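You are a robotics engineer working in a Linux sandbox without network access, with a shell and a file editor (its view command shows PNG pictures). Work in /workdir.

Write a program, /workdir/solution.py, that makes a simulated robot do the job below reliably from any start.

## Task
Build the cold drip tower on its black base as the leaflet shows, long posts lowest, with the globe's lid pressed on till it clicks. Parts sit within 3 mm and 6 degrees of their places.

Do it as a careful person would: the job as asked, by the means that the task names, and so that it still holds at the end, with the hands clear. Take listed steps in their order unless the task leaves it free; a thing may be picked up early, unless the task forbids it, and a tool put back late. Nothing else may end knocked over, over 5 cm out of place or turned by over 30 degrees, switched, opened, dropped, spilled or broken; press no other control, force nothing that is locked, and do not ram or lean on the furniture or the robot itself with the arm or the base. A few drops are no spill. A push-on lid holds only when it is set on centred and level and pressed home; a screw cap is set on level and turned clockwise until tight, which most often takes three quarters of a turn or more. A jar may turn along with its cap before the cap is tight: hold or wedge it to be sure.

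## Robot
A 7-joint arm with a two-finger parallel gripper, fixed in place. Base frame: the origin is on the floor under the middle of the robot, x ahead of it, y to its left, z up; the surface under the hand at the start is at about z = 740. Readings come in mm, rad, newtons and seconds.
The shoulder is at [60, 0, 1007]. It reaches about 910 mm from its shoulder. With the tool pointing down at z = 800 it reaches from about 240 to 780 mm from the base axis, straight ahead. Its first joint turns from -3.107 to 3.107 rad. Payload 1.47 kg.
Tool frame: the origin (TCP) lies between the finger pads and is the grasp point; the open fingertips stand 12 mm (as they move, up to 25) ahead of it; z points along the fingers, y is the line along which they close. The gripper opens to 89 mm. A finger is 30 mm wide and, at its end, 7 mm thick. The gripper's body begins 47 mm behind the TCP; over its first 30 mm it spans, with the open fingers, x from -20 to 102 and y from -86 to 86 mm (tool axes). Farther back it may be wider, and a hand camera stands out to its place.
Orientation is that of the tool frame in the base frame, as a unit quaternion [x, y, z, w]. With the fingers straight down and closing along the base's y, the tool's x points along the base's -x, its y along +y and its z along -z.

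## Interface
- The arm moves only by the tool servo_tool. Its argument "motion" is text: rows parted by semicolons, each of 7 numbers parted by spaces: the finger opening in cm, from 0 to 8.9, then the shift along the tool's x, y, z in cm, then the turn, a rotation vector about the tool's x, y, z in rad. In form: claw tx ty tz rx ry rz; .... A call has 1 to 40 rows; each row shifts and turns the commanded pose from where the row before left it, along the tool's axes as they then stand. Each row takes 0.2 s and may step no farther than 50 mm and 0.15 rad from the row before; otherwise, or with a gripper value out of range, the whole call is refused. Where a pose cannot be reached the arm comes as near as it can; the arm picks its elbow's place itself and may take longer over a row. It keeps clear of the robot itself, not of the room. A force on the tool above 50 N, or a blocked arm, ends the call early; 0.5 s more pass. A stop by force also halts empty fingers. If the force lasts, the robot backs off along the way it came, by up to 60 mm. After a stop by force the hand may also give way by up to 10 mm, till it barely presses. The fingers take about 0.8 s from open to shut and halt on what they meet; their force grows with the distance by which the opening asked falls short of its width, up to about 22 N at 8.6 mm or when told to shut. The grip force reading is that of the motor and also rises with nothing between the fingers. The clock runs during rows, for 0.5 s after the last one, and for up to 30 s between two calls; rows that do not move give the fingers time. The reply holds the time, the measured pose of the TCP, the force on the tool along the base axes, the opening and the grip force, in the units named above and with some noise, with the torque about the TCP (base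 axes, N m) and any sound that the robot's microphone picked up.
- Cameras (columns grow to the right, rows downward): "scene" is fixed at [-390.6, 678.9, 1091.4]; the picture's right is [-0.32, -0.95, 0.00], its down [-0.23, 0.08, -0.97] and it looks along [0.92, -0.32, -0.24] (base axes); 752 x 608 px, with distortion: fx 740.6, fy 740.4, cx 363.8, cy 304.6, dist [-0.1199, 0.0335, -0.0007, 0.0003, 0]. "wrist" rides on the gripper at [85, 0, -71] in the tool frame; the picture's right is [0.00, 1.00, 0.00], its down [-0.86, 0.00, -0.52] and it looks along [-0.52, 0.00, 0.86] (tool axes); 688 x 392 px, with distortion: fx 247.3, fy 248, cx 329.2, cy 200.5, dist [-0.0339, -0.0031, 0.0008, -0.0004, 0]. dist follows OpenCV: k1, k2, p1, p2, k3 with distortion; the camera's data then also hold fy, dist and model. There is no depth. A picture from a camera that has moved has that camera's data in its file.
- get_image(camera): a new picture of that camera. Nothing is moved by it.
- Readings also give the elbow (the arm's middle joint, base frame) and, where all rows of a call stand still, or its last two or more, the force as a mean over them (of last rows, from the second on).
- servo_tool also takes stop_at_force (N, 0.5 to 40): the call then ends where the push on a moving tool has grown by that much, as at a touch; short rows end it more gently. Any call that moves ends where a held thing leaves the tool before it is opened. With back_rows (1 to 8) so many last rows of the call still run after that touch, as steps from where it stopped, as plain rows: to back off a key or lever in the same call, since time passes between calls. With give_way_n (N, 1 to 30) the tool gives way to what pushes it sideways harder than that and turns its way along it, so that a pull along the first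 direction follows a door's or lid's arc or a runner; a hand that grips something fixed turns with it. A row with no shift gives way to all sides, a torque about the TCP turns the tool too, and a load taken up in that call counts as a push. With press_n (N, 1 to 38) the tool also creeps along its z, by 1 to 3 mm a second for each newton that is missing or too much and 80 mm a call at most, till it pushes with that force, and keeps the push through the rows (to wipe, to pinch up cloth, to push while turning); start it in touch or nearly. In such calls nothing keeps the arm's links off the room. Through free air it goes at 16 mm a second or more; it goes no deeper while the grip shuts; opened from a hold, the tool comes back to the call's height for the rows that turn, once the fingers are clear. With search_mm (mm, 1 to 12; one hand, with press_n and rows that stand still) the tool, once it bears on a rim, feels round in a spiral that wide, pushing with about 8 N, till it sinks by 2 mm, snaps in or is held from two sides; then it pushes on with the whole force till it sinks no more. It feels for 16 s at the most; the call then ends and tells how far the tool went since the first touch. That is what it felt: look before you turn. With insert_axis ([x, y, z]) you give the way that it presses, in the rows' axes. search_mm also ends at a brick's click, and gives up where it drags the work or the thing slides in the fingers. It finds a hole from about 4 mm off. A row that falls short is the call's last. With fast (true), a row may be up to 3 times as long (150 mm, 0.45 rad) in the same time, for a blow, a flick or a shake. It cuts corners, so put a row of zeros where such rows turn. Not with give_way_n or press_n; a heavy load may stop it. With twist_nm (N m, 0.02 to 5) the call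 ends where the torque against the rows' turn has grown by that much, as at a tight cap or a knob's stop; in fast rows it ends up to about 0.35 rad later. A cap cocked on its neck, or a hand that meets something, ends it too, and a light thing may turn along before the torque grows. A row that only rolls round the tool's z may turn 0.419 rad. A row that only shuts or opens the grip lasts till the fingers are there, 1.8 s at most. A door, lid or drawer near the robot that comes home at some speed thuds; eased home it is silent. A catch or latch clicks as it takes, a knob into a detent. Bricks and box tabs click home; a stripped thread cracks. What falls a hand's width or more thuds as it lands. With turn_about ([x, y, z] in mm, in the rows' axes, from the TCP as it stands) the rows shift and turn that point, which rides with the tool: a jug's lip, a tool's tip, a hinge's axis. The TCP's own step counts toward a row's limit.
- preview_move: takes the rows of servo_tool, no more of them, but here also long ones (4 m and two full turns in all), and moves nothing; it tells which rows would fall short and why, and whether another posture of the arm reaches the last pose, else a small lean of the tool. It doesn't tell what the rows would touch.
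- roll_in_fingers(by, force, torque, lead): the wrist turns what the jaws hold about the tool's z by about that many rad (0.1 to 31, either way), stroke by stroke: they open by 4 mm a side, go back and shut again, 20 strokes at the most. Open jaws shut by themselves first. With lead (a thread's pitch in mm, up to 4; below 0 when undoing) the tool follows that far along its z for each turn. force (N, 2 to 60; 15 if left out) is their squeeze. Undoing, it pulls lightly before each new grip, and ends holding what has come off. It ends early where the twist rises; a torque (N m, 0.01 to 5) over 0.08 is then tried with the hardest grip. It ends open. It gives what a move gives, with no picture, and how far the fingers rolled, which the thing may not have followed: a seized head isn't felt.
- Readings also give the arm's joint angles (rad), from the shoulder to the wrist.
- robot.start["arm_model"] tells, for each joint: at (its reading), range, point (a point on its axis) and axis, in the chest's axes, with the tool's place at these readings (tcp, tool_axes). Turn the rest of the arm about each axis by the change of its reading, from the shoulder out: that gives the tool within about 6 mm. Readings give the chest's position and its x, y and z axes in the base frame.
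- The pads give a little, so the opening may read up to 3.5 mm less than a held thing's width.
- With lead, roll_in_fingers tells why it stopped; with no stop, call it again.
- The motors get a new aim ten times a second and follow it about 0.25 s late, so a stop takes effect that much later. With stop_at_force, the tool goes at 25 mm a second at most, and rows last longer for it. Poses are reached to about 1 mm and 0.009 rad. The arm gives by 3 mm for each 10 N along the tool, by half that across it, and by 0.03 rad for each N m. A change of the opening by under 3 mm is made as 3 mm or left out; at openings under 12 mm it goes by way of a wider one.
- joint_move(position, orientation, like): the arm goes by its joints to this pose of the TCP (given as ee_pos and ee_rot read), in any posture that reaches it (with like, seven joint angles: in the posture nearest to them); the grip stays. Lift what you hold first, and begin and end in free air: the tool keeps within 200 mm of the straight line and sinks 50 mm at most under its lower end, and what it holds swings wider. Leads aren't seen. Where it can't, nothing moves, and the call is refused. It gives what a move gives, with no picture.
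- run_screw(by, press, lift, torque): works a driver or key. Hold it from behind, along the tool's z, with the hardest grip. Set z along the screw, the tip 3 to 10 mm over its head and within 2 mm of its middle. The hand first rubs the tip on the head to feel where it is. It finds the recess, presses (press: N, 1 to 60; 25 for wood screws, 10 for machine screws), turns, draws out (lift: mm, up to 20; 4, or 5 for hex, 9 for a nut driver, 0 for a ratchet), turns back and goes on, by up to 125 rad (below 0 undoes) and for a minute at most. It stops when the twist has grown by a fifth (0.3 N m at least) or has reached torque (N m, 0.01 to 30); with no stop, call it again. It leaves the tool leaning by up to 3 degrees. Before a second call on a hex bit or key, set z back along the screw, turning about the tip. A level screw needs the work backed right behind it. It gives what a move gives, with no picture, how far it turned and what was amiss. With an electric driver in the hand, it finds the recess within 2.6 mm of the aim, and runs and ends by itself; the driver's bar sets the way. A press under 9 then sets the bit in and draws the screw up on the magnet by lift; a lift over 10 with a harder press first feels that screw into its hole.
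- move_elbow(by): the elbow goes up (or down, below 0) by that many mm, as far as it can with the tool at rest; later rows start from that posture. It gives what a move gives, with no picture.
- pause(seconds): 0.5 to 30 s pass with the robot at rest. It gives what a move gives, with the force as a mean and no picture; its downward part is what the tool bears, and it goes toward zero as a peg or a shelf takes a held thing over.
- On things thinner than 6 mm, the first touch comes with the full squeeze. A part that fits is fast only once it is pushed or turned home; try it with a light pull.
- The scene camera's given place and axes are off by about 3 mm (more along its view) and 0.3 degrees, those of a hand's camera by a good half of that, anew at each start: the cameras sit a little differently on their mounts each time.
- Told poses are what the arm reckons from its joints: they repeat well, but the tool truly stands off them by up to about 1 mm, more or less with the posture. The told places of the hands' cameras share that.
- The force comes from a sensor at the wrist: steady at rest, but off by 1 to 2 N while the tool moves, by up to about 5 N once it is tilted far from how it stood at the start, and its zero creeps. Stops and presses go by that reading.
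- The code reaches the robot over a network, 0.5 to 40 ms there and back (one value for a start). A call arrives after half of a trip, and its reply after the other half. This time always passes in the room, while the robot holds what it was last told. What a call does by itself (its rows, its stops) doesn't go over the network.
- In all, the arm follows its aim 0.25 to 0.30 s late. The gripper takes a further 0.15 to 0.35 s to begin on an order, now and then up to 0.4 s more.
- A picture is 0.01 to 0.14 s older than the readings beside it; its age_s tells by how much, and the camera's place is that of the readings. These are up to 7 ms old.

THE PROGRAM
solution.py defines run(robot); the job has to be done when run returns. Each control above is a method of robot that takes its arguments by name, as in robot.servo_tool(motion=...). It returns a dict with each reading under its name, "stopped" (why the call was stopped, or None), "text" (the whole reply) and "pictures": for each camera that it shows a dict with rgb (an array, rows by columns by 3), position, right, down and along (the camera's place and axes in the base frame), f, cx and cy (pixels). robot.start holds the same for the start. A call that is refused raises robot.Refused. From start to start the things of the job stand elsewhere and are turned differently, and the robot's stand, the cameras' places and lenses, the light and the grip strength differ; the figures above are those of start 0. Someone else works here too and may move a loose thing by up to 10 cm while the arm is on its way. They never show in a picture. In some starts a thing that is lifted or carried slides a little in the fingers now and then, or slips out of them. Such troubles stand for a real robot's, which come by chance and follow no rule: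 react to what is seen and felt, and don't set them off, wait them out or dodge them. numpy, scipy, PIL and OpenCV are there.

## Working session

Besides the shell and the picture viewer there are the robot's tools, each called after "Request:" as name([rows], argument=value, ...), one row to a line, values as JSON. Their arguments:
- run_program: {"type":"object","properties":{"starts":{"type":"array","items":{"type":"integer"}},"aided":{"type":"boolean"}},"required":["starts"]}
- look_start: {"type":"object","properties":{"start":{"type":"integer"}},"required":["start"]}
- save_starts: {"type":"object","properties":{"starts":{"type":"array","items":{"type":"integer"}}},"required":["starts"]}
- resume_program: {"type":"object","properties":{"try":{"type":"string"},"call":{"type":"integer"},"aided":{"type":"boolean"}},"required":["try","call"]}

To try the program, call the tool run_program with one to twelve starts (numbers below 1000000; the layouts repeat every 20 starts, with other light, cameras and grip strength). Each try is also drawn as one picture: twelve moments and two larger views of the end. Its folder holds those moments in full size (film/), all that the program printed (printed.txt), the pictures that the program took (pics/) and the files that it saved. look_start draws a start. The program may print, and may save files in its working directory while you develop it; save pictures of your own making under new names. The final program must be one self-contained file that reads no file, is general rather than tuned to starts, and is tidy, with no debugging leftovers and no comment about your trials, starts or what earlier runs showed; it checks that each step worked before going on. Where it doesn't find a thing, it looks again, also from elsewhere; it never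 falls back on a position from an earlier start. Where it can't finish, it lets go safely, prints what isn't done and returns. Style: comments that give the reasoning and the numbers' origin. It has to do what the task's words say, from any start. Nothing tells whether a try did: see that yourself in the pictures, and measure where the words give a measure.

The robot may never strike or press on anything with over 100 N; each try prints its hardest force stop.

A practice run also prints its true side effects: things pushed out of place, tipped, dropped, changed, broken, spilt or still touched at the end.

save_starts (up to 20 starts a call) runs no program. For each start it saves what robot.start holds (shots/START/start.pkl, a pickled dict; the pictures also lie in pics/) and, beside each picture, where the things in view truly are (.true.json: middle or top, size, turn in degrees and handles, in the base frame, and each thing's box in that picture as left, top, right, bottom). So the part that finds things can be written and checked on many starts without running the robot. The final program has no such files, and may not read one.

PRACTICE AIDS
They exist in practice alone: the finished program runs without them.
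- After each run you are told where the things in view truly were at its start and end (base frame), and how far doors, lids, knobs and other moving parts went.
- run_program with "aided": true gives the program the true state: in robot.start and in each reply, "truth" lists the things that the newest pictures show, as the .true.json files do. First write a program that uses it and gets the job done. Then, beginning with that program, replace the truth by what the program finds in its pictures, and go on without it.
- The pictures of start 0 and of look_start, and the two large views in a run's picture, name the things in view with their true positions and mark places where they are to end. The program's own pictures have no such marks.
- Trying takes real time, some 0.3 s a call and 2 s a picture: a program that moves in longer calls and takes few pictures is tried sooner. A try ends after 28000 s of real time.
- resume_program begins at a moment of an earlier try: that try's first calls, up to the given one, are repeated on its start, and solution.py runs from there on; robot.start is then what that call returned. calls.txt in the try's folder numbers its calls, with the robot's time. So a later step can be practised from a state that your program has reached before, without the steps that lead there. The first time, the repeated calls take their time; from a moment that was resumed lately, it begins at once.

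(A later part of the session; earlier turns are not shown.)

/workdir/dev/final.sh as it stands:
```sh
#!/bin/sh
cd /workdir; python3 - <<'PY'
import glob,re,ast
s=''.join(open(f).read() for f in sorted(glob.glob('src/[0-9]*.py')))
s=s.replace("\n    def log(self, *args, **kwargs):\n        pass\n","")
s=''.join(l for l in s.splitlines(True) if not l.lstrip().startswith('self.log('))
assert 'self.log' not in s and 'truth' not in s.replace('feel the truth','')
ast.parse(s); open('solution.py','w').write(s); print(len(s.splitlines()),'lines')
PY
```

Request:
run_program(starts=[412,413,414,415,416,417,418,419,420,422,424,427], aided=true)

```text
start 412: the program ran to its end; ended at 1147 s after 565 calls; force stops 0; side effects: tower short plate was dropped, not set down; tower long plate was dropped, not set down; tower cup was dropped, not set down; picture: runs/043_start412/film.png
truly, at the start (base frame, mm): tower base middle [420.0, 305.0, 754.0], turned 158.0 degrees; small carafe middle [535.0, 162.0, 777.0], turned -55.0 degrees; long post middle [149.0, 581.0, 809.0], turned -45.0 degrees; long post middle [192.0, 623.0, 809.0], turned -45.0 degrees; long post middle [234.0, 665.0, 809.0], turned -45.0 degrees; tower plate middle [300.0, 479.0, 746.0], turned 142.0 degrees; short post middle [192.0, 538.0, 791.0], turned -45.0 degrees; short post middle [234.0, 581.0, 791.0], turned -45.0 degrees; short post middle [276.0, 623.0, 791.0], turned -45.0 degrees; tower plate middle [511.0, 580.0, 746.0], turned -64.0 degrees; grounds cylinder middle [806.0, 20.0, 777.0], turned -77.0 degrees; filter disc middle [652.0, -10.0, 757.0], turned -146.0 degrees; drip spreader middle [625.0, 87.0, 748.0], turned -37.0 degrees; water globe middle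 [629.0, 82.0, 790.0], turned -141.0 degrees; drip valve rod middle [746.0, 103.0, 794.0], turned -45.0 degrees; globe lid middle [562.0, 19.0, 749.0], turned 138.0 degrees
truly, at the end (base frame, mm): tower base middle [420.0, 305.0, 754.0], turned 158.0 degrees; small carafe middle [420.0, 303.0, 793.0], turned -36.0 degrees; long post middle [475.0, 313.0, 815.0], turned -87.0 degrees; long post middle [386.0, 348.0, 815.0], turned -127.0 degrees; long post middle [400.0, 253.0, 815.0], turned -106.0 degrees; tower plate middle [421.0, 305.0, 940.0], turned 158.0 degrees; short post middle [386.0, 348.0, 905.0], turned -16.0 degrees; short post middle [400.0, 254.0, 905.0], turned -67.0 degrees; short post middle [475.0, 313.0, 905.0], turned -87.0 degrees; tower plate middle [421.0, 305.0, 858.0], turned 38.0 degrees; grounds cylinder middle [421.0, 306.0, 873.0], turned 63.0 degrees; filter disc middle [422.0, 305.0, 884.0], turned -120.0 degrees; drip spreader middle [421.0, 305.0, 912.0], turned -9.0 degrees; water globe middle [421.0, 305.0, 973.0], turned -51.0 degrees; drip valve rod middle [421.0, 306.0, 1000.0], turned -173.0 degrees; globe lid middle [421.0, 305.0, 1023.0], turned 163.0 degrees
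Setback: the long post slipped out of the fingers while on the way
Setback: the plate slipped out of the fingers while on the way
Setback: the cylinder slipped out of the fingers while on the way
Setback: the plate slipped out of the fingers while lifting it
Setback: the plate slipped out of the fingers while on the way
Setback: the globe slipped out of the fingers while on the way
Setback: the lid slipped out of the fingers while on the way
Setback: the rod slipped out of the fingers while on the way
The tower is built.

start 413: the program ran to its end; ended at 1485 s after 897 calls; force stops 0; side effects: none; picture: runs/043_start413/film.png
truly, at the start (base frame, mm): tower base middle [490.0, 271.0, 754.0], turned -45.0 degrees; small carafe middle [569.0, 51.0, 777.0], turned 15.0 degrees; long post middle [184.0, 475.0, 809.0], turned -45.0 degrees; long post middle [227.0, 517.0, 809.0], turned -45.0 degrees; long post middle [269.0, 559.0, 809.0], turned -45.0 degrees; tower plate middle [279.0, 209.0, 746.0], turned 49.0 degrees; short post middle [227.0, 432.0, 791.0], turned -45.0 degrees; short post middle [269.0, 475.0, 791.0], turned -45.0 degrees; short post middle [312.0, 517.0, 791.0], turned -45.0 degrees; tower plate middle [511.0, 605.0, 746.0], turned 20.0 degrees; grounds cylinder middle [796.0, 144.0, 768.0], turned 49.0 degrees; filter disc middle [612.0, -40.0, 757.0], turned 14.0 degrees; drip spreader middle [700.0, 16.0, 748.0], turned 174.0 degrees; water globe middle [353.0, 119.0, 788.0], turned -75.0 degrees; drip valve rod middle [782.0, -3.0, 794.0], turned -45.0 degrees; globe lid middle [655.0, 255.0, 749.0], turned -24.0 degrees
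truly, at the end (base frame, mm): tower base middle [490.0, 271.0, 754.0], turned -45.0 degrees; small carafe middle [489.0, 272.0, 793.0], turned 40.0 degrees; long post middle [529.0, 311.0, 815.0], turned -91.0 degrees; long post middle [437.0, 286.0, 815.0], turned -90.0 degrees; long post middle [504.0, 218.0, 815.0], turned -96.0 degrees; tower plate middle [490.0, 272.0, 940.0], turned 75.0 degrees; short post middle [529.0, 311.0, 905.0], turned -81.0 degrees; short post middle [437.0, 286.0, 905.0], turned -115.0 degrees; short post middle [504.0, 218.0, 905.0], turned -17.0 degrees; tower plate middle [490.0, 271.0, 858.0], turned -45.0 degrees; grounds cylinder middle [490.0, 271.0, 873.0], turned 27.0 degrees; filter disc middle [490.0, 272.0, 884.0], turned 42.0 degrees; drip spreader middle [489.0, 271.0, 912.0], turned -131.0 degrees; water globe middle [490.0, 272.0, 973.0], turned -61.0 degrees; drip valve rod middle [490.0, 272.0, 1000.0], turned -9.0 degrees; globe lid middle [490.0, 272.0, 1023.0], turned 58.0 degrees
Setback: the plate slipped out of the fingers while on the way
Setback: the cylinder did not go into its place
Setback: the cylinder did not go into its place
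Setback: the cylinder did not go into its place
Setback: the spreader slipped out of the fingers while on the way
Setback: the short post slid 14 mm in the fingers
Setback: the rod slipped out of the fingers while on the way
Setback: there is no room for the hand to set the rod down
Setback: there is no room for the hand to set the rod down
Setback: the rod did not go into its place
The tower is built.

start 414: the program ran to its end; ended at 936 s after 436 calls; force stops 0; side effects: none; picture: runs/043_start414/film.png
truly, at the start (base frame, mm): tower base middle [433.0, 285.0, 754.0], turned -40.0 degrees; small carafe middle [668.0, 174.0, 777.0], turned 52.0 degrees; long post middle [114.0, 545.0, 809.0], turned -45.0 degrees; long post middle [156.0, 588.0, 809.0], turned -45.0 degrees; long post middle [199.0, 630.0, 809.0], turned -45.0 degrees; tower plate middle [221.0, 389.0, 746.0], turned 34.0 degrees; short post middle [156.0, 503.0, 791.0], turned -45.0 degrees; short post middle [199.0, 545.0, 791.0], turned -45.0 degrees; short post middle [241.0, 588.0, 791.0], turned -45.0 degrees; tower plate middle [460.0, 514.0, 746.0], turned -46.0 degrees; grounds cylinder middle [812.0, 182.0, 777.0], turned 152.0 degrees; filter disc middle [393.0, 72.0, 757.0], turned -45.0 degrees; drip spreader middle [593.0, -8.0, 748.0], turned -162.0 degrees; water globe middle [616.0, 255.0, 801.0], turned -45.0 degrees; drip valve rod middle [711.0, 67.0, 794.0], turned -45.0 degrees; globe lid middle [510.0, 96.0, 749.0], turned -154.0 degrees
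truly, at the end (base frame, mm): tower base middle [433.0, 285.0, 754.0], turned -40.0 degrees; small carafe middle [433.0, 286.0, 793.0], turned 92.0 degrees; long post middle [468.0, 327.0, 815.0], turned -85.0 degrees; long post middle [379.0, 294.0, 815.0], turned -55.0 degrees; long post middle [452.0, 233.0, 815.0], turned -95.0 degrees; tower plate middle [221.0, 389.0, 746.0], turned 34.0 degrees; short post middle [156.0, 503.0, 791.0], turned -45.0 degrees; short post middle [199.0, 545.0, 791.0], turned -45.0 degrees; short post middle [241.0, 588.0, 791.0], turned -45.0 degrees; tower plate middle [432.0, 285.0, 858.0], turned -40.0 degrees; grounds cylinder middle [433.0, 285.0, 873.0], turned 152.0 degrees; filter disc middle [483.0, 153.0, 768.0], turned 20.0 degrees; drip spreader middle [593.0, -8.0, 748.0], turned -162.0 degrees; water globe middle [616.0, 255.0, 801.0], turned -45.0 degrees; drip valve rod middle [711.0, 67.0, 794.0], turned -45.0 degrees; globe lid middle [608.0, 93.0, 749.0], turned 137.0 degrees
Setback: the disc slipped out of the fingers while on the way
Setback: there is no way to take the disc
Setback: no disc is to be seen
Setback: no disc is to be seen
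Setback: no disc is to be seen
Setback: no disc is to be seen
Setback: no disc is to be seen
Setback: no disc is to be seen
Setback: no disc is to be seen
Not done. Not on the tower: disc, spreader, short post, short post, short post, plate, globe, lid, rod. The lid has not clicked.

start 415: the program ran to its end; ended at 989 s after 551 calls; force stops 0; side effects: tower long plate was dropped, not set down; tower short2 was dropped, not set down; tower flask was dropped, not set down; picture: runs/043_start415/film.png
truly, at the start (base frame, mm): tower base middle [469.0, 47.0, 754.0], turned -5.0 degrees; small carafe middle [511.0, -223.0, 777.0], turned -35.0 degrees; long post middle [416.0, 455.0, 809.0], turned -90.0 degrees; long post middle [476.0, 455.0, 809.0], turned -90.0 degrees; long post middle [536.0, 455.0, 809.0], turned -90.0 degrees; tower plate middle [435.0, 265.0, 746.0], turned 98.0 degrees; short post middle [416.0, 395.0, 791.0], turned -90.0 degrees; short post middle [476.0, 395.0, 791.0], turned -90.0 degrees; short post middle [536.0, 395.0, 791.0], turned -90.0 degrees; tower plate middle [641.0, 254.0, 746.0], turned 98.0 degrees; grounds cylinder middle [311.0, 51.0, 777.0], turned -79.0 degrees; filter disc middle [352.0, -101.0, 757.0], turned 143.0 degrees; drip spreader middle [624.0, -319.0, 748.0], turned 85.0 degrees; water globe middle [633.0, -19.0, 788.0], turned -29.0 degrees; drip valve rod middle [500.0, -305.0, 794.0], turned -90.0 degrees; globe lid middle [659.0, -188.0, 749.0], turned -170.0 degrees
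truly, at the end (base frame, mm): tower base middle [469.0, 47.0, 754.0], turned -5.0 degrees; small carafe middle [469.0, 47.0, 793.0], turned 0.0 degrees; long post middle [474.0, 103.0, 815.0], turned -134.0 degrees; long post middle [419.0, 25.0, 815.0], turned -115.0 degrees; long post middle [514.0, 16.0, 815.0], turned -124.0 degrees; tower plate middle [468.0, 58.0, 933.0], turned 117.0 degrees; short post middle [502.0, 65.0, 873.0], turned -145.0 degrees; short post middle [419.0, 30.0, 906.0], turned -123.0 degrees; tower plate middle [469.0, 48.0, 858.0], turned 115.0 degrees; grounds cylinder middle [469.0, 47.0, 873.0], turned -111.0 degrees; filter disc middle [469.0, 48.0, 884.0], turned 167.0 degrees; drip spreader middle [469.0, 47.0, 912.0], turned 116.0 degrees; water globe middle [295.0, -371.0, 778.0], turned 118.0 degrees; drip valve rod middle [500.0, -305.0, 794.0], turned -90.0 degrees; globe lid middle [659.0, -188.0, 749.0], turned -170.0 degrees
Setback: the short post slipped out of the fingers while on the way
Setback: the plate slipped out of the fingers while on the way
Setback: the globe slipped out of the fingers while on the way
Setback: the plate is not in its seat
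Setback: the plate is not in its seat
Setback: the plate is not in its seat
Setback: the plate is not in its seat
Setback: the plate is not in its seat
Setback: the plate is not in its seat
Setback: the plate is not in its seat
Setback: the plate is not in its seat
Not done. Not on the tower: plate, globe, lid, rod. The lid has not clicked.

start 416: the program ran to its end; ended at 549 s after 300 calls; force stops 0; side effects: none; picture: runs/043_start416/film.png
truly, at the start (base frame, mm): tower base middle [480.0, 209.0, 754.0], turned -75.0 degrees; small carafe middle [718.0, 139.0, 777.0], turned -139.0 degrees; long post middle [184.0, 545.0, 809.0], turned -45.0 degrees; long post middle [227.0, 588.0, 809.0], turned -45.0 degrees; long post middle [269.0, 630.0, 809.0], turned -45.0 degrees; tower plate middle [269.0, 328.0, 746.0], turned 1.0 degrees; short post middle [227.0, 503.0, 791.0], turned -45.0 degrees; short post middle [269.0, 545.0, 791.0], turned -45.0 degrees; short post middle [312.0, 588.0, 791.0], turned -45.0 degrees; tower plate middle [458.0, 564.0, 746.0], turned -49.0 degrees; grounds cylinder middle [667.0, 74.0, 777.0], turned 44.0 degrees; filter disc middle [721.0, -57.0, 757.0], turned 144.0 degrees; drip spreader middle [574.0, 40.0, 748.0], turned 16.0 degrees; water globe middle [852.0, 4.0, 788.0], turned 65.0 degrees; drip valve rod middle [782.0, 67.0, 794.0], turned -45.0 degrees; globe lid middle [796.0, 203.0, 749.0], turned 104.0 degrees
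truly, at the end (base frame, mm): tower base middle [480.0, 209.0, 754.0], turned -75.0 degrees; small carafe middle [481.0, 209.0, 793.0], turned -123.0 degrees; long post middle [441.0, 248.0, 815.0], turned -79.0 degrees; long post middle [466.0, 155.0, 815.0], turned -110.0 degrees; tower plate middle [481.0, 209.0, 940.0], turned -74.0 degrees; short post middle [441.0, 248.0, 905.0], turned -139.0 degrees; short post middle [467.0, 156.0, 905.0], turned -60.0 degrees; tower plate middle [480.0, 209.0, 858.0], turned -75.0 degrees; grounds cylinder middle [480.0, 209.0, 873.0], turned 60.0 degrees; filter disc middle [481.0, 210.0, 884.0], turned 169.0 degrees; drip spreader middle [480.0, 209.0, 912.0], turned 41.0 degrees; water globe middle [480.0, 209.0, 973.0], turned 81.0 degrees; drip valve rod middle [480.0, 209.0, 1000.0], turned -29.0 degrees; globe lid middle [480.0, 209.0, 1023.0], turned 90.0 degrees
The tower is built.

start 417: the program ran to its end; ended at 707 s after 377 calls; force stops 0; side effects: none; picture: runs/043_start417/film.png
truly, at the start (base frame, mm): tower base middle [538.0, 377.0, 754.0], turned -122.0 degrees; small carafe middle [833.0, 30.0, 777.0], turned 52.0 degrees; long post middle [184.0, 545.0, 809.0], turned -45.0 degrees; long post middle [227.0, 588.0, 809.0], turned -45.0 degrees; long post middle [269.0, 630.0, 809.0], turned -45.0 degrees; tower plate middle [310.0, 326.0, 746.0], turned -32.0 degrees; short post middle [227.0, 503.0, 791.0], turned -45.0 degrees; short post middle [269.0, 545.0, 791.0], turned -45.0 degrees; short post middle [312.0, 588.0, 791.0], turned -45.0 degrees; tower plate middle [453.0, 576.0, 746.0], turned -35.0 degrees; grounds cylinder middle [424.0, 219.0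, 777.0], turned -9.0 degrees; filter disc middle [634.0, -41.0, 757.0], turned 65.0 degrees; drip spreader middle [719.0, 180.0, 748.0], turned 8.0 degrees; water globe middle [771.0, 327.0, 778.0], turned 147.0 degrees; drip valve rod middle [782.0, 67.0, 794.0], turned -45.0 degrees; globe lid middle [542.0, 124.0, 749.0], turned 131.0 degrees
truly, at the end (base frame, mm): tower base middle [538.0, 377.0, 754.0], turned -122.0 degrees; small carafe middle [537.0, 378.0, 793.0], turned 131.0 degrees; long post middle [540.0, 433.0, 816.0], turned -77.0 degrees; long post middle [489.0, 352.0, 815.0], turned -77.0 degrees; long post middle [585.0, 348.0, 815.0], turned -57.0 degrees; tower plate middle [538.0, 378.0, 940.0], turned -2.0 degrees; short post middle [585.0, 348.0, 905.0], turned -127.0 degrees; short post middle [540.0, 433.0, 905.0], turned -56.0 degrees; short post middle [489.0, 352.0, 905.0], turned -77.0 degrees; tower plate middle [538.0, 377.0, 858.0], turned -122.0 degrees; grounds cylinder middle [538.0, 377.0, 873.0], turned 19.0 degrees; filter disc middle [538.0, 377.0, 884.0], turned 113.0 degrees; drip spreader middle [538.0, 377.0, 912.0], turned 85.0 degrees; water globe middle [538.0, 378.0, 973.0], turned -131.0 degrees; drip valve rod middle [538.0, 378.0, 1001.0], turned -20.0 degrees; globe lid middle [538.0, 378.0, 1024.0], turned 106.0 degrees
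Setback: the globe slipped out of the fingers while on the way
The tower is built.

start 418: the program ran to its end; ended at 1464 s after 787 calls; force stops 0; side effects: none; picture: runs/043_start418/film.png
truly, at the start (base frame, mm): tower base middle [608.0, 215.0, 754.0], turned 80.0 degrees; small carafe middle [760.0, -18.0, 777.0], turned 138.0 degrees; long post middle [255.0, 404.0, 809.0], turned -45.0 degrees; long post middle [298.0, 446.0, 809.0], turned -45.0 degrees; long post middle [340.0, 489.0, 809.0], turned -45.0 degrees; tower plate middle [423.0, 321.0, 746.0], turned -131.0 degrees; short post middle [298.0, 361.0, 791.0], turned -45.0 degrees; short post middle [340.0, 404.0, 791.0], turned -45.0 degrees; short post middle [382.0, 446.0, 791.0], turned -45.0 degrees; tower plate middle [565.0, 503.0, 746.0], turned 36.0 degrees; grounds cylinder middle [907.0, -163.0, 777.0], turned 30.0 degrees; filter disc middle [703.0, -136.0, 757.0], turned 105.0 degrees; drip spreader middle [651.0, -206.0, 748.0], turned -170.0 degrees; water globe middle [757.0, 114.0, 801.0], turned -45.0 degrees; drip valve rod middle [852.0, -74.0, 794.0], turned -45.0 degrees; globe lid middle [481.0, 112.0, 749.0], turned -172.0 degrees
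truly, at the end (base frame, mm): tower base middle [608.0, 215.0, 754.0], turned 80.0 degrees; long post middle [554.0, 225.0, 815.0], turned -85.0 degrees; tower plate middle [608.0, 216.0, 940.0], turned -159.0 degrees; short post middle [628.0, 163.0, 905.0], turned -154.0 degrees; short post middle [554.0, 224.0, 905.0], turned -85.0 degrees; tower plate middle [608.0, 215.0, 858.0], turned -39.0 degrees; drip spreader middle [609.0, 216.0, 912.0], turned -142.0 degrees; water globe middle [608.0, 216.0, 973.0], turned -63.0 degrees; drip valve rod middle [637.0, 191.0, 952.0], turned -44.0 degrees; globe lid middle [608.0, 216.0, 1024.0], turned -100.0 degrees
Setback: the cylinder slipped out of the fingers while on the way
Setback: the spreader slipped out of the fingers while on the way
Setback: the spreader did not go into its place
Setback: the spreader is not in its seat
Setback: the short post was not where it had been seen
Setback: the rod slipped out of the fingers while on the way
Setback: the fingers shut to 24 mm at the rod
Setback: the fingers shut to 24 mm at the rod
Setback: the hand met something at the rod
Setback: the fingers shut to 0 mm at the rod
Setback: there is no way to take the rod
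Setback: there is no way to take the rod
Setback: there is no way to take the rod
Setback: no rod is to be seen
Not done. Not on the tower: rod.

start 419: the program ran to its end; ended at 656 s after 352 calls; force stops 0; side effects: none; picture: runs/043_start419/film.png
truly, at the start (base frame, mm): tower base middle [440.0, 119.0, 754.0], turned -53.0 degrees; small carafe middle [612.0, -33.0, 777.0], turned -59.0 degrees; long post middle [184.0, 475.0, 809.0], turned -45.0 degrees; long post middle [227.0, 517.0, 809.0], turned -45.0 degrees; long post middle [269.0, 559.0, 809.0], turned -45.0 degrees; tower plate middle [302.0, 282.0, 746.0], turned -116.0 degrees; short post middle [227.0, 432.0, 791.0], turned -45.0 degrees; short post middle [269.0, 475.0, 791.0], turned -45.0 degrees; short post middle [312.0, 517.0, 791.0], turned -45.0 degrees; tower plate middle [498.0, 483.0, 746.0], turned 131.0 degrees; grounds cylinder middle [666.0, 61.0, 777.0], turned 25.0 degrees; filter disc middle [564.0, 43.0, 757.0], turned 160.0 degrees; drip spreader middle [506.0, 269.0, 748.0], turned -124.0 degrees; water globe middle [840.0, -44.0, 788.0], turned 63.0 degrees; drip valve rod middle [782.0, -3.0, 794.0], turned -45.0 degrees; globe lid middle [608.0, 317.0, 749.0], turned -107.0 degrees
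truly, at the end (base frame, mm): tower base middle [440.0, 119.0, 754.0], turned -53.0 degrees; small carafe middle [441.0, 118.0, 793.0], turned -41.0 degrees; long post middle [484.0, 152.0, 815.0], turned -104.0 degrees; long post middle [389.0, 140.0, 815.0], turned -98.0 degrees; long post middle [447.0, 64.0, 815.0], turned -108.0 degrees; tower plate middle [440.0, 119.0, 940.0], turned -173.0 degrees; short post middle [485.0, 152.0, 905.0], turned -98.0 degrees; short post middle [389.0, 141.0, 905.0], turned -118.0 degrees; short post middle [447.0, 64.0, 905.0], turned -28.0 degrees; tower plate middle [440.0, 119.0, 858.0], turned 67.0 degrees; grounds cylinder middle [441.0, 119.0, 873.0], turned 32.0 degrees; filter disc middle [441.0, 119.0, 884.0], turned 165.0 degrees; drip spreader middle [441.0, 119.0, 912.0], turned -142.0 degrees; water globe middle [440.0, 119.0, 973.0], turned 80.0 degrees; drip valve rod middle [440.0, 119.0, 1000.0], turned -28.0 degrees; globe lid middle [440.0, 119.0, 1023.0], turned -119.0 degrees
Setback: the plate slipped out of the fingers while on the way
Setback: the cylinder slipped out of the fingers while on the way
Setback: the spreader was not where it had been seen
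The tower is built.

start 420: the program ran to its end; ended at 1014 s after 496 calls; force stops 0; side effects: none; picture: runs/043_start420/film.png
truly, at the start (base frame, mm): tower base middle [493.0, 339.0, 754.0], turned 66.0 degrees; small carafe middle [784.0, 105.0, 777.0], turned -47.0 degrees; long post middle [114.0, 545.0, 809.0], turned -45.0 degrees; long post middle [156.0, 588.0, 809.0], turned -45.0 degrees; long post middle [199.0, 630.0, 809.0], turned -45.0 degrees; tower plate middle [223.0, 389.0, 746.0], turned 11.0 degrees; short post middle [156.0, 503.0, 791.0], turned -45.0 degrees; short post middle [199.0, 545.0, 791.0], turned -45.0 degrees; short post middle [241.0, 588.0, 791.0], turned -45.0 degrees; tower plate middle [381.0, 544.0, 746.0], turned -108.0 degrees; grounds cylinder middle [314.0, 227.0, 777.0], turned -146.0 degrees; filter disc middle [678.0, 7.0, 757.0], turned 58.0 degrees; drip spreader middle [716.0, 277.0, 748.0], turned -22.0 degrees; water globe middle [672.0, 167.0, 788.0], turned -107.0 degrees; drip valve rod middle [711.0, 67.0, 794.0], turned -45.0 degrees; globe lid middle [572.0, 18.0, 749.0], turned 157.0 degrees
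truly, at the end (base frame, mm): tower base middle [493.0, 339.0, 754.0], turned 66.0 degrees; small carafe middle [493.0, 338.0, 793.0], turned 9.0 degrees; long post middle [538.0, 371.0, 815.0], turned -90.0 degrees; long post middle [443.0, 362.0, 815.0], turned -79.0 degrees; long post middle [498.0, 284.0, 815.0], turned -69.0 degrees; tower plate middle [494.0, 339.0, 940.0], turned -54.0 degrees; short post middle [539.0, 371.0, 905.0], turned -90.0 degrees; short post middle [444.0, 362.0, 905.0], turned 123.0 degrees; short post middle [498.0, 283.0, 905.0], turned -40.0 degrees; tower plate middle [493.0, 338.0, 858.0], turned -174.0 degrees; grounds cylinder middle [494.0, 339.0, 873.0], turned -151.0 degrees; filter disc middle [495.0, 340.0, 884.0], turned 79.0 degrees; drip spreader middle [493.0, 339.0, 912.0], turned -7.0 degrees; water globe middle [494.0, 339.0, 973.0], turned -115.0 degrees; drip valve rod middle [494.0, 339.0, 1000.0], turned 120.0 degrees; globe lid middle [494.0, 339.0, 1023.0], turned 163.0 degrees
Setback: the disc slipped out of the fingers while on the way
Setback: the short post slipped out of the fingers while on the way
Setback: the globe slipped out of the fingers while on the way
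Setback: the lid slipped out of the fingers while on the way
Setback: the rod slipped out of the fingers while on the way
The tower is built.

start 422: the program ran to its end; ended at 1236 s after 578 calls; force stops 0; side effects: tower lid on the floor; picture: runs/043_start422/film.png
truly, at the start (base frame, mm): tower base middle [492.0, 409.0, 754.0], turned -57.0 degrees; small carafe middle [805.0, 229.0, 777.0], turned -110.0 degrees; long post middle [149.0, 581.0, 809.0], turned -45.0 degrees; long post middle [192.0, 623.0, 809.0], turned -45.0 degrees; long post middle [234.0, 665.0, 809.0], turned -45.0 degrees; tower plate middle [268.0, 332.0, 746.0], turned 150.0 degrees; short post middle [192.0, 538.0, 791.0], turned -45.0 degrees; short post middle [234.0, 581.0, 791.0], turned -45.0 degrees; short post middle [276.0, 623.0, 791.0], turned -45.0 degrees; tower plate middle [420.0, 625.0, 746.0], turned -39.0 degrees; grounds cylinder middle [572.0, 23.0, 777.0], turned 97.0 degrees; filter disc middle [395.0, 234.0, 757.0], turned -120.0 degrees; drip spreader middle [710.0, 37.0, 748.0], turned 88.0 degrees; water globe middle [658.0, 160.0, 788.0], turned 97.0 degrees; drip valve rod middle [746.0, 103.0, 794.0], turned -45.0 degrees; globe lid middle [496.0, 110.0, 749.0], turned -124.0 degrees
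truly, at the end (base frame, mm): tower base middle [492.0, 409.0, 754.0], turned -57.0 degrees; small carafe middle [493.0, 409.0, 793.0], turned -47.0 degrees; long post middle [538.0, 438.0, 816.0], turned -82.0 degrees; long post middle [442.0, 434.0, 816.0], turned -72.0 degrees; long post middle [495.0, 353.0, 815.0], turned -122.0 degrees; tower plate middle [492.0, 409.0, 940.0], turned -177.0 degrees; short post middle [494.0, 354.0, 905.0], turned -63.0 degrees; short post middle [539.0, 439.0, 905.0], turned -73.0 degrees; short post middle [442.0, 434.0, 905.0], turned -112.0 degrees; tower plate middle [492.0, 409.0, 858.0], turned -177.0 degrees; grounds cylinder middle [492.0, 410.0, 873.0], turned 148.0 degrees; filter disc middle [493.0, 410.0, 884.0], turned -108.0 degrees; drip spreader middle [493.0, 409.0, 912.0], turned 141.0 degrees; water globe middle [492.0, 409.0, 973.0], turned -32.0 degrees; drip valve rod middle [746.0, 103.0, 794.0], turned -45.0 degrees; globe lid middle [488.0, -384.0, 9.0], turned -105.0 degrees
Setback: the cylinder slipped out of the fingers while on the way
Setback: the plate slipped out of the fingers while on the way
Setback: the fingers shut to 0 mm at the globe
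Setback: the globe slipped out of the fingers while on the way
Setback: the globe was not where it had been seen
Setback: the lid slipped out of the fingers while on the way
Setback: there is no way to take the lid
Setback: there is no way to take the lid
Setback: there is no way to take the lid
Setback: there is no way to take the lid
Setback: there is no way to take the lid
Setback: there is no way to take the lid
Setback: there is no way to take the lid
Setback: no lid is to be seen
Not done. Not on the tower: lid, rod. The lid has not clicked.

start 424: the program ran to its end; ended at 2054 s after 1317 calls; force stops 0; side effects: none; picture: runs/043_start424/film.png
truly, at the start (base frame, mm): tower base middle [534.0, 232.0, 754.0], turned -60.0 degrees; small carafe middle [823.0, -110.0, 777.0], turned 65.0 degrees; long post middle [184.0, 475.0, 809.0], turned -45.0 degrees; long post middle [227.0, 517.0, 809.0], turned -45.0 degrees; long post middle [269.0, 559.0, 809.0], turned -45.0 degrees; tower plate middle [362.0, 338.0, 746.0], turned -47.0 degrees; short post middle [227.0, 432.0, 791.0], turned -45.0 degrees; short post middle [269.0, 475.0, 791.0], turned -45.0 degrees; short post middle [312.0, 517.0, 791.0], turned -45.0 degrees; tower plate middle [511.0, 553.0, 746.0], turned 7.0 degrees; grounds cylinder middle [623.0, 121.0, 783.0], turned -45.0 degrees; filter disc middle [864.0, 5.0, 757.0], turned 174.0 degrees; drip spreader middle [457.0, 107.0, 748.0], turned -138.0 degrees; water globe middle [607.0, 405.0, 788.0], turned -76.0 degrees; drip valve rod middle [782.0, -3.0, 794.0], turned -45.0 degrees; globe lid middle [530.0, 19.0, 749.0], turned 156.0 degrees
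truly, at the end (base frame, mm): tower base middle [534.0, 232.0, 754.0], turned -60.0 degrees; small carafe middle [535.0, 231.0, 793.0], turned 54.0 degrees; long post middle [583.0, 259.0, 815.0], turned -97.0 degrees; long post middle [487.0, 260.0, 815.0], turned -103.0 degrees; long post middle [534.0, 177.0, 815.0], turned -116.0 degrees; tower plate middle [535.0, 232.0, 940.0], turned -60.0 degrees; short post middle [583.0, 259.0, 905.0], turned -85.0 degrees; short post middle [487.0, 260.0, 905.0], turned -125.0 degrees; short post middle [534.0, 177.0, 905.0], turned -35.0 degrees; tower plate middle [535.0, 232.0, 858.0], turned -60.0 degrees; grounds cylinder middle [534.0, 232.0, 873.0], turned -6.0 degrees; filter disc middle [534.0, 233.0, 884.0], turned 169.0 degrees; drip spreader middle [534.0, 232.0, 912.0], turned -122.0 degrees; water globe middle [686.0, 185.0, 801.0], turned -96.0 degrees; drip valve rod middle [782.0, -3.0, 794.0], turned -45.0 degrees; globe lid middle [530.0, 19.0, 749.0], turned 156.0 degrees
Setback: the plate slipped out of the fingers while on the way
Setback: the plate did not go into its place
Setback: the plate did not go into its place
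Setback: the globe slipped out of the fingers while on the way
Setback: the globe did not go into its place
Setback: the globe is not in its seat
Setback: the globe did not go into its place
Setback: the globe did not go into its place
Setback: the globe did not go into its place
Setback: the globe did not go into its place
Setback: the globe did not go into its place
Setback: the globe did not go into its place
Not done. Not on the tower: globe, lid, rod. The lid has not clicked.

start 427: the program ran to its end; ended at 891 s after 455 calls; force stops 0; side effects: none; picture: runs/043_start427/film.png
truly, at the start (base frame, mm): tower base middle [553.0, 434.0, 754.0], turned -6.0 degrees; small carafe middle [665.0, 192.0, 777.0], turned 22.0 degrees; long post middle [184.0, 616.0, 809.0], turned -45.0 degrees; long post middle [227.0, 658.0, 809.0], turned -45.0 degrees; long post middle [269.0, 701.0, 809.0], turned -45.0 degrees; tower plate middle [260.0, 451.0, 746.0], turned -43.0 degrees; short post middle [227.0, 574.0, 791.0], turned -45.0 degrees; short post middle [269.0, 616.0, 791.0], turned -45.0 degrees; short post middle [312.0, 658.0, 791.0], turned -45.0 degrees; tower plate middle [401.0, 601.0, 746.0], turned 41.0 degrees; grounds cylinder middle [372.0, 370.0, 777.0], turned -137.0 degrees; filter disc middle [824.0, 180.0, 757.0], turned 95.0 degrees; drip spreader middle [510.0, 186.0, 748.0], turned 84.0 degrees; water globe middle [687.0, 326.0, 801.0], turned -45.0 degrees; drip valve rod middle [781.0, 138.0, 794.0], turned -45.0 degrees; globe lid middle [581.0, 107.0, 749.0], turned -73.0 degrees
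truly, at the end (base frame, mm): tower base middle [553.0, 434.0, 754.0], turned -6.0 degrees; small carafe middle [553.0, 434.0, 793.0], turned 36.0 degrees; long post middle [559.0, 489.0, 815.0], turned -81.0 degrees; long post middle [503.0, 412.0, 815.0], turned -51.0 degrees; long post middle [598.0, 402.0, 815.0], turned -111.0 degrees; tower plate middle [554.0, 434.0, 940.0], turned -66.0 degrees; short post middle [560.0, 490.0, 905.0], turned -52.0 degrees; short post middle [503.0, 411.0, 905.0], turned -71.0 degrees; tower plate middle [554.0, 434.0, 858.0], turned -6.0 degrees; grounds cylinder middle [554.0, 434.0, 873.0], turned -144.0 degrees; filter disc middle [554.0, 435.0, 884.0], turned -131.0 degrees; drip spreader middle [555.0, 434.0, 912.0], turned 57.0 degrees; water globe middle [555.0, 435.0, 973.0], turned 146.0 degrees; drip valve rod middle [555.0, 434.0, 1001.0], turned 79.0 degrees; globe lid middle [554.0, 435.0, 1024.0], turned 5.0 degrees
Setback: the plate slipped out of the fingers while on the way
Setback: the globe slipped out of the fingers while on the way
Setback: the lid slipped out of the fingers while on the way
Setback: the rod slipped out of the fingers while on the way
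Setback: there is no way to take the rod
The tower is built.
```

```bash
cd /workdir && sh dev/final.sh && python3 dev/lint.py solution.py | grep -v "unused local"; wc -l solution.py src/*.py; ls runs | tail -30
```

```text
2154 lines
unused globals []
unused methods []
unread attrs set()
long []
  2154 solution.py
    66 src/00_head.py
   189 src/10_parts.py
   314 src/20_see.py
   373 src/30_find.py
   389 src/40_plan.py
   150 src/45_order.py
   103 src/50_arm.py
   584 src/60_job.py
  4322 total
040_start1066
040_start1078
040_start1095
040_start302
040_start311
041_start400
041_start401
041_start402
041_start403
041_start404
041_start405
041_start406
041_start407
041_start408
041_start409
041_start410
041_start411
042_start400
043_start412
043_start413
043_start414
043_start415
043_start416
043_start417
043_start418
043_start419
043_start420
043_start422
043_start424
043_start427
```

```bash
cd /workdir && cat src/00_head.py src/10_parts.py
```

```text
"""Builds the cold drip tower in the leaflet's order.

The parts are found by their colours in the wrist camera's pictures and measured by fitting their
outlines. For each part a grasp is chosen that is in reach and clear of all else, both where the part
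stands and at the tower. Each part is set down by touch and then checked by its depth and by sight.
Lengths are in mm, angles in rad and forces in N.
"""
import collections
import copy
import functools
import itertools

import cv2
import numpy as np
from scipy import ndimage, signal
from scipy.spatial.transform import Rotation

BENCH = 740.0                              # height of the bench top, from the task
SHOULDER = np.array([60.0, 0.0, 1007.0])   # from the task
UP = np.array([0.0, 0.0, 1.0])


class Trouble(Exception):
    """A step did not work out; the text says what was seen or felt."""


def unit(v):
    return v / np.maximum(np.linalg.norm(v, axis=-1, keepdims=True), 1e-9)


def turn(vector):
    return Rotation.from_rotvec(vector).as_matrix()


def turn_z(angle):
    return turn(np.multiply.outer(angle, UP))


def turn_between(a, b):
    """The shortest turn that takes direction a to direction b, as a rotation vector."""
    axis = np.cross(a, b)
    size = np.linalg.norm(axis)
    return axis / size * np.arctan2(size, a @ b) if size > 1e-9 else np.array([np.pi * (a @ b < 0), 0, 0])


def wrap(angle, period=2 * np.pi):
    return (angle + period / 2) % period - period / 2


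def ramp(x, zero, one):
    return np.clip((x - zero) / (one - zero), 0, 1)


def level(angle):
    """The level direction at this angle from the x axis."""
    return np.stack([np.cos(angle), np.sin(angle), np.zeros_like(angle, float)], -1)


def flat_gap(a, b):
    return float(np.hypot(a[0] - b[0], a[1] - b[1]))


def without(things, *gone):
    return [thing for thing in things if thing not in gone]


# ------------------------------------------------------------------------------------------ the parts

class Shape:
    """A turned solid. Its cut lists (radius, height) corners, out from the middle of the foot, up the
    outside and back in. A detail is a further (cut, stuff) that stands at each of the three post places.
    Below the height bare the solid is bare steel."""

    PAD, CELL = 80.0, 0.5

    def __init__(self, stuff, cut, detail=None, bare=0):
        self.stuff, self.bare, self.keyed = stuff, bare, detail is not None
        self.cut = np.array(cut, float)
        self.radius, self.height = self.cut.max(0)
        self.pieces = [(self.cut[self.cut[:, 1] >= bare], stuff, np.zeros(3))]
        if bare:
            self.pieces += [(self.cut[self.cut[:, 1] <= bare], 'steel', np.zeros(3))]
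        if detail:
            self.pieces += [(np.array(detail[0], float), detail[1], place) for place in POST_PLACES]
        # A table of the signed distance over radius and height serves for sight lines and for clearances.
        grid = np.stack(np.meshgrid(np.arange(0, self.radius + self.PAD, self.CELL),
                                    np.arange(-self.PAD, self.height + self.PAD, self.CELL), indexing='ij'), -1)
        distance = np.full(grid.shape[:2], np.inf)
        inside = np.zeros(grid.shape[:2], bool)
        for a, b in zip(self.cut, np.roll(self.cut, -1, 0)):
            if (a[0] == 0 and b[0] == 0) or (a == b).all():
                continue
            share = np.clip((grid - a) @ (b - a) / ((b - a) @ (b - a)), 0, 1)
            distance = np.minimum(distance, np.linalg.norm(grid - a - share[..., None] * (b - a), axis=-1))
            if a[1] != b[1]:
                crossing = a[0] + (grid[..., 1] - a[1]) * (b[0] - a[0]) / (b[1] - a[1])
                inside ^= ((a[1] > grid[..., 1]) != (b[1] > grid[..., 1])) & (crossing > grid[..., 0])
        self.table = np.where(inside, -distance, distance).astype(np.float32)

    def distance(self, points):
        """Signed distance of points given in the shape's own axes; far ones come out as PAD or more."""
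        i = np.sqrt(points[..., 0] ** 2 + points[..., 1] ** 2) / self.CELL + 0.5
        j = (points[..., 2] + self.PAD) / self.CELL + 0.5
        return self.table[np.minimum(i, self.table.shape[0] - 1).astype(int),
                          np.clip(j, 0, self.table.shape[1] - 1).astype(int)]

    def skin(self, step):
        """Points about a step apart all over the surface."""
        rings = []
        for a, b in zip(self.cut[:-1], self.cut[1:]):
            for radius, height in np.linspace(a, b, int(np.linalg.norm(b - a) / step) + 2)[:-1]:
                angles = np.linspace(0, 2 * np.pi, int(2 * np.pi * radius / step) + 1, endpoint=False)
                rings.append(radius * level(angles + height) + height * UP)
        return np.concatenate(rings)


class Block:
    """A box that stands on the middle of its foot, with 46 mm holes at these places in its top."""

    stuff = 'wood'

    def __init__(self, length, width, height, holes=()):
        self.pieces = [(np.array([(30.0, 0), (23, 0), (23, -10)]), None, place) for place in holes]
        self.half = np.array([length, width, height]) / 2
        self.radius, self.height = np.hypot(length, width) / 2, height

    def distance(self, points):
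        x, y, z = np.moveaxis(np.abs(points - self.half[2] * UP) - self.half, -1, 0)
        outside = np.sqrt(np.maximum(x, 0) ** 2 + np.maximum(y, 0) ** 2 + np.maximum(z, 0) ** 2)
        return outside + np.minimum(np.maximum(np.maximum(x, y), z), 0)

    def skin(self, step):
        return block_skin(np.stack(np.meshgrid([-1, 1], [-1, 1], [0, 2]), -1) * self.half, step)


def post_cut(body, length):
    return [(0, 0), (8.9, 0), (8.9, body), (4, body), (3.8, length - 1.5), (2.4, length), (0, length)]


# All sizes were measured on the parts of the kit. Hollows that no finger enters are left filled.
POST_PLACES = 56 * level(np.radians([0, 120, 240]))
RACK_HOLES = np.array([[-45.0, 0, 34], [45.0, 0, 34]])
SHAPES = {
    'base': Shape('black', [(0, 0), (80, 0), (80, 13.2), (77.2, 16), (0, 16)],
                  ([(4, 16), (3.8, 26.5), (2.4, 28), (0, 28)], 'brass')),
    'carafe': Shape('glass', [(0, 0), (31, 0), (33.2, 7), (33, 35.4), (21.8, 54), (21.8, 74), (0, 74)]),
    'long post': Shape('brass', post_cut(96, 119)),
    'short post': Shape('brass', post_cut(70, 82)),
    'plate': Shape('walnut', [(22.5, 0), (70.8, 0), (71, 12), (22.5, 12), (22.5, 0)],
                   ([(8, 12), (4.5, 12), (4.5, 0)], None)),
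    'cylinder': Shape('glass', [(0, 0), (3.6, 0), (3.8, 6), (21.2, 13.5), (21.3, 28), (26.8, 28), (27, 74),
                                (24.6, 74), (24.6, 31), (0, 31)]),
    'disc': Shape('steel', [(0, 0), (23, 0), (23.2, 3), (3, 3), (3, 23), (5.8, 23), (5.8, 35), (0, 35)]),
    'spreader': Shape('copper', [(0, 0), (23, 0), (23, 6), (27.5, 6), (27.9, 16), (0, 16)]),
    'globe': Shape('glass', [(0, 0), (3.8, 0), (4, 6), (20.5, 7), (21.4, 17), (27.6, 24.5), (32.5, 31.4), (35.8, 39.2),
                             (37.1, 47), (36, 57), (32.4, 67), (24.4, 76), (24.5, 96), (0, 96)]),
    'lid': Shape('walnut', [(4, 0), (21, 0), (21, 6), (25.5, 6), (25.8, 18), (4.3, 18), (4, 0)]),
    'rod': Shape('brass', [(0, 0), (1, 0), (3, 5), (3, 82), (8.8, 82), (8.8, 96), (0, 96)], bare=82),
    'rod stand': Shape('wood', [(0, 0), (16, 0), (16, 8), (9.3, 8), (9, 48), (0, 48)]),
    'post stand': Shape('wood', [(0, 0), (38, 0), (38, 10), (4, 10), (4, 22), (0, 22)]),   # its share of the board
    'rack': Block(190, 85, 34, RACK_HOLES),
    'leaflet': Block(440, 10, 310),
}


class Thing:
    """A shape at a place: foot is the middle of its foot, and the columns of axes are its own axes."""

    def __init__(self, kind, foot, axes=None):
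        self.kind, self.shape = kind, SHAPES[kind]
        self.foot = np.array(foot, float)
        self.axes = np.eye(3) if axes is None else np.array(axes, float)
        self.views, self.score = [], 0.0   # the pictures that it was found in, and how well they speak for it

    @property
    def axis(self):
        return self.axes[:, 2]

    @property
    def middle(self):
        return self.foot + self.axis * self.shape.height / 2

    @property
    def heart(self):
        """The middle of the part of it that has its colour."""
        return self.foot + self.axis * (self.shape.bare + self.shape.height) / 2

    @property
    def tilt(self):
        return float(np.arccos(np.clip(self.axis[2], -1, 1)))

    @property
    def yaw(self):
        return float(np.arctan2(self.axes[1, 0], self.axes[0, 0]))

    @property
    def span(self):
        """Radius of a ball round the middle that holds all of the thing."""
        return float(np.hypot(self.shape.radius, self.shape.height / 2))

    def place(self, points):
        return self.foot + points @ self.axes.T

    def distance(self, points):
        return self.shape.distance((points - self.foot) @ self.axes)

    def shift(self, step):
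        """Moves by step[:3] and turns about the middle by step[3:]."""
        middle = self.middle + step[:3]
        self.axes = turn(step[3:]) @ self.axes
        self.foot = middle - self.axis * self.shape.height / 2

    def copy(self, lift=0.0):
        return Thing(self.kind, self.foot + lift * UP, self.axes)


# ------------------------------------------------------------------------------------------- the hand

def fingertip(opening):
    """How far the fingertips stand ahead of the TCP; the fingers swing on links 54.7 mm long."""
    return float(np.sqrt(54.7 ** 2 - (opening / 2 - 9.5) ** 2) - 29.4)


def hand_blocks(opening):
    """The hand as blocks of 2 x 2 x 2 corners in tool axes, the two fingers' four blocks each coming first.
    Each is given by its x range and by (inner y, outer y, z) at its front and at its back."""
    half, tip = opening / 2, fingertip(opening)
    elbow_y = np.interp(opening, [0, 18, 50, 89], [51, 59, 73, 86])
    elbow_z = tip - np.interp(opening, [0, 18, 50, 89], [60, 63, 73, 78])
    finger = [(-15, 15, (half, half + 7, tip), (half, half + 7, tip - 11)),
              (-15, 15, (half, half + 13, tip - 11), (half, half + 13, tip - 38)),
              (-17, 17, (half + 1, half + 20, tip - 38), (half + 1, half + 24, tip - 52)),
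              (-17, 17, (half + 4, half + 24, tip - 45), (30, elbow_y, elbow_z))]
    finger += [(x0, x1, (-a[0], -a[1], a[2]), (-b[0], -b[1], b[2])) for x0, x1, a, b in finger]
    rest = [(-20, 20, (-elbow_y, elbow_y, min(elbow_z, -47)), (-60, 60, -100)),   # the links' roots
            (-26, 26, (-53, 53, -47), (-53, 53, -90)),                             # the body
            (-38, 38, (-53, 53, -90), (-45, 45, -175)),
            (-56, -30, (-15, 15, -78), (-15, 15, -120)),                           # its connector
            (77, 112, (-14, 14, -60), (-14, 14, -100)),                            # the camera
            (30, 100, (-14, 14, -95), (-14, 14, -150))]                            # and its bracket
    return np.array([[[[(x, end[side], end[2]) for side in (0, 1)] for end in (front, back)] for x in (x0, x1)]
                     for x0, x1, front, back in finger + rest], float)


def block_skin(corners, step):
    """Points about a step apart on the faces of one such block."""
    points = corners
    for axis in range(3):
        low, high = np.take(points, 0, axis), np.take(points, 1, axis)
        points = np.linspace(low, high, int(np.linalg.norm(high - low, axis=-1).max() / step) + 2, axis=axis)
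    outer = np.ones(points.shape[:3], bool)
    outer[1:-1, 1:-1, 1:-1] = False
    return points[outer]
```

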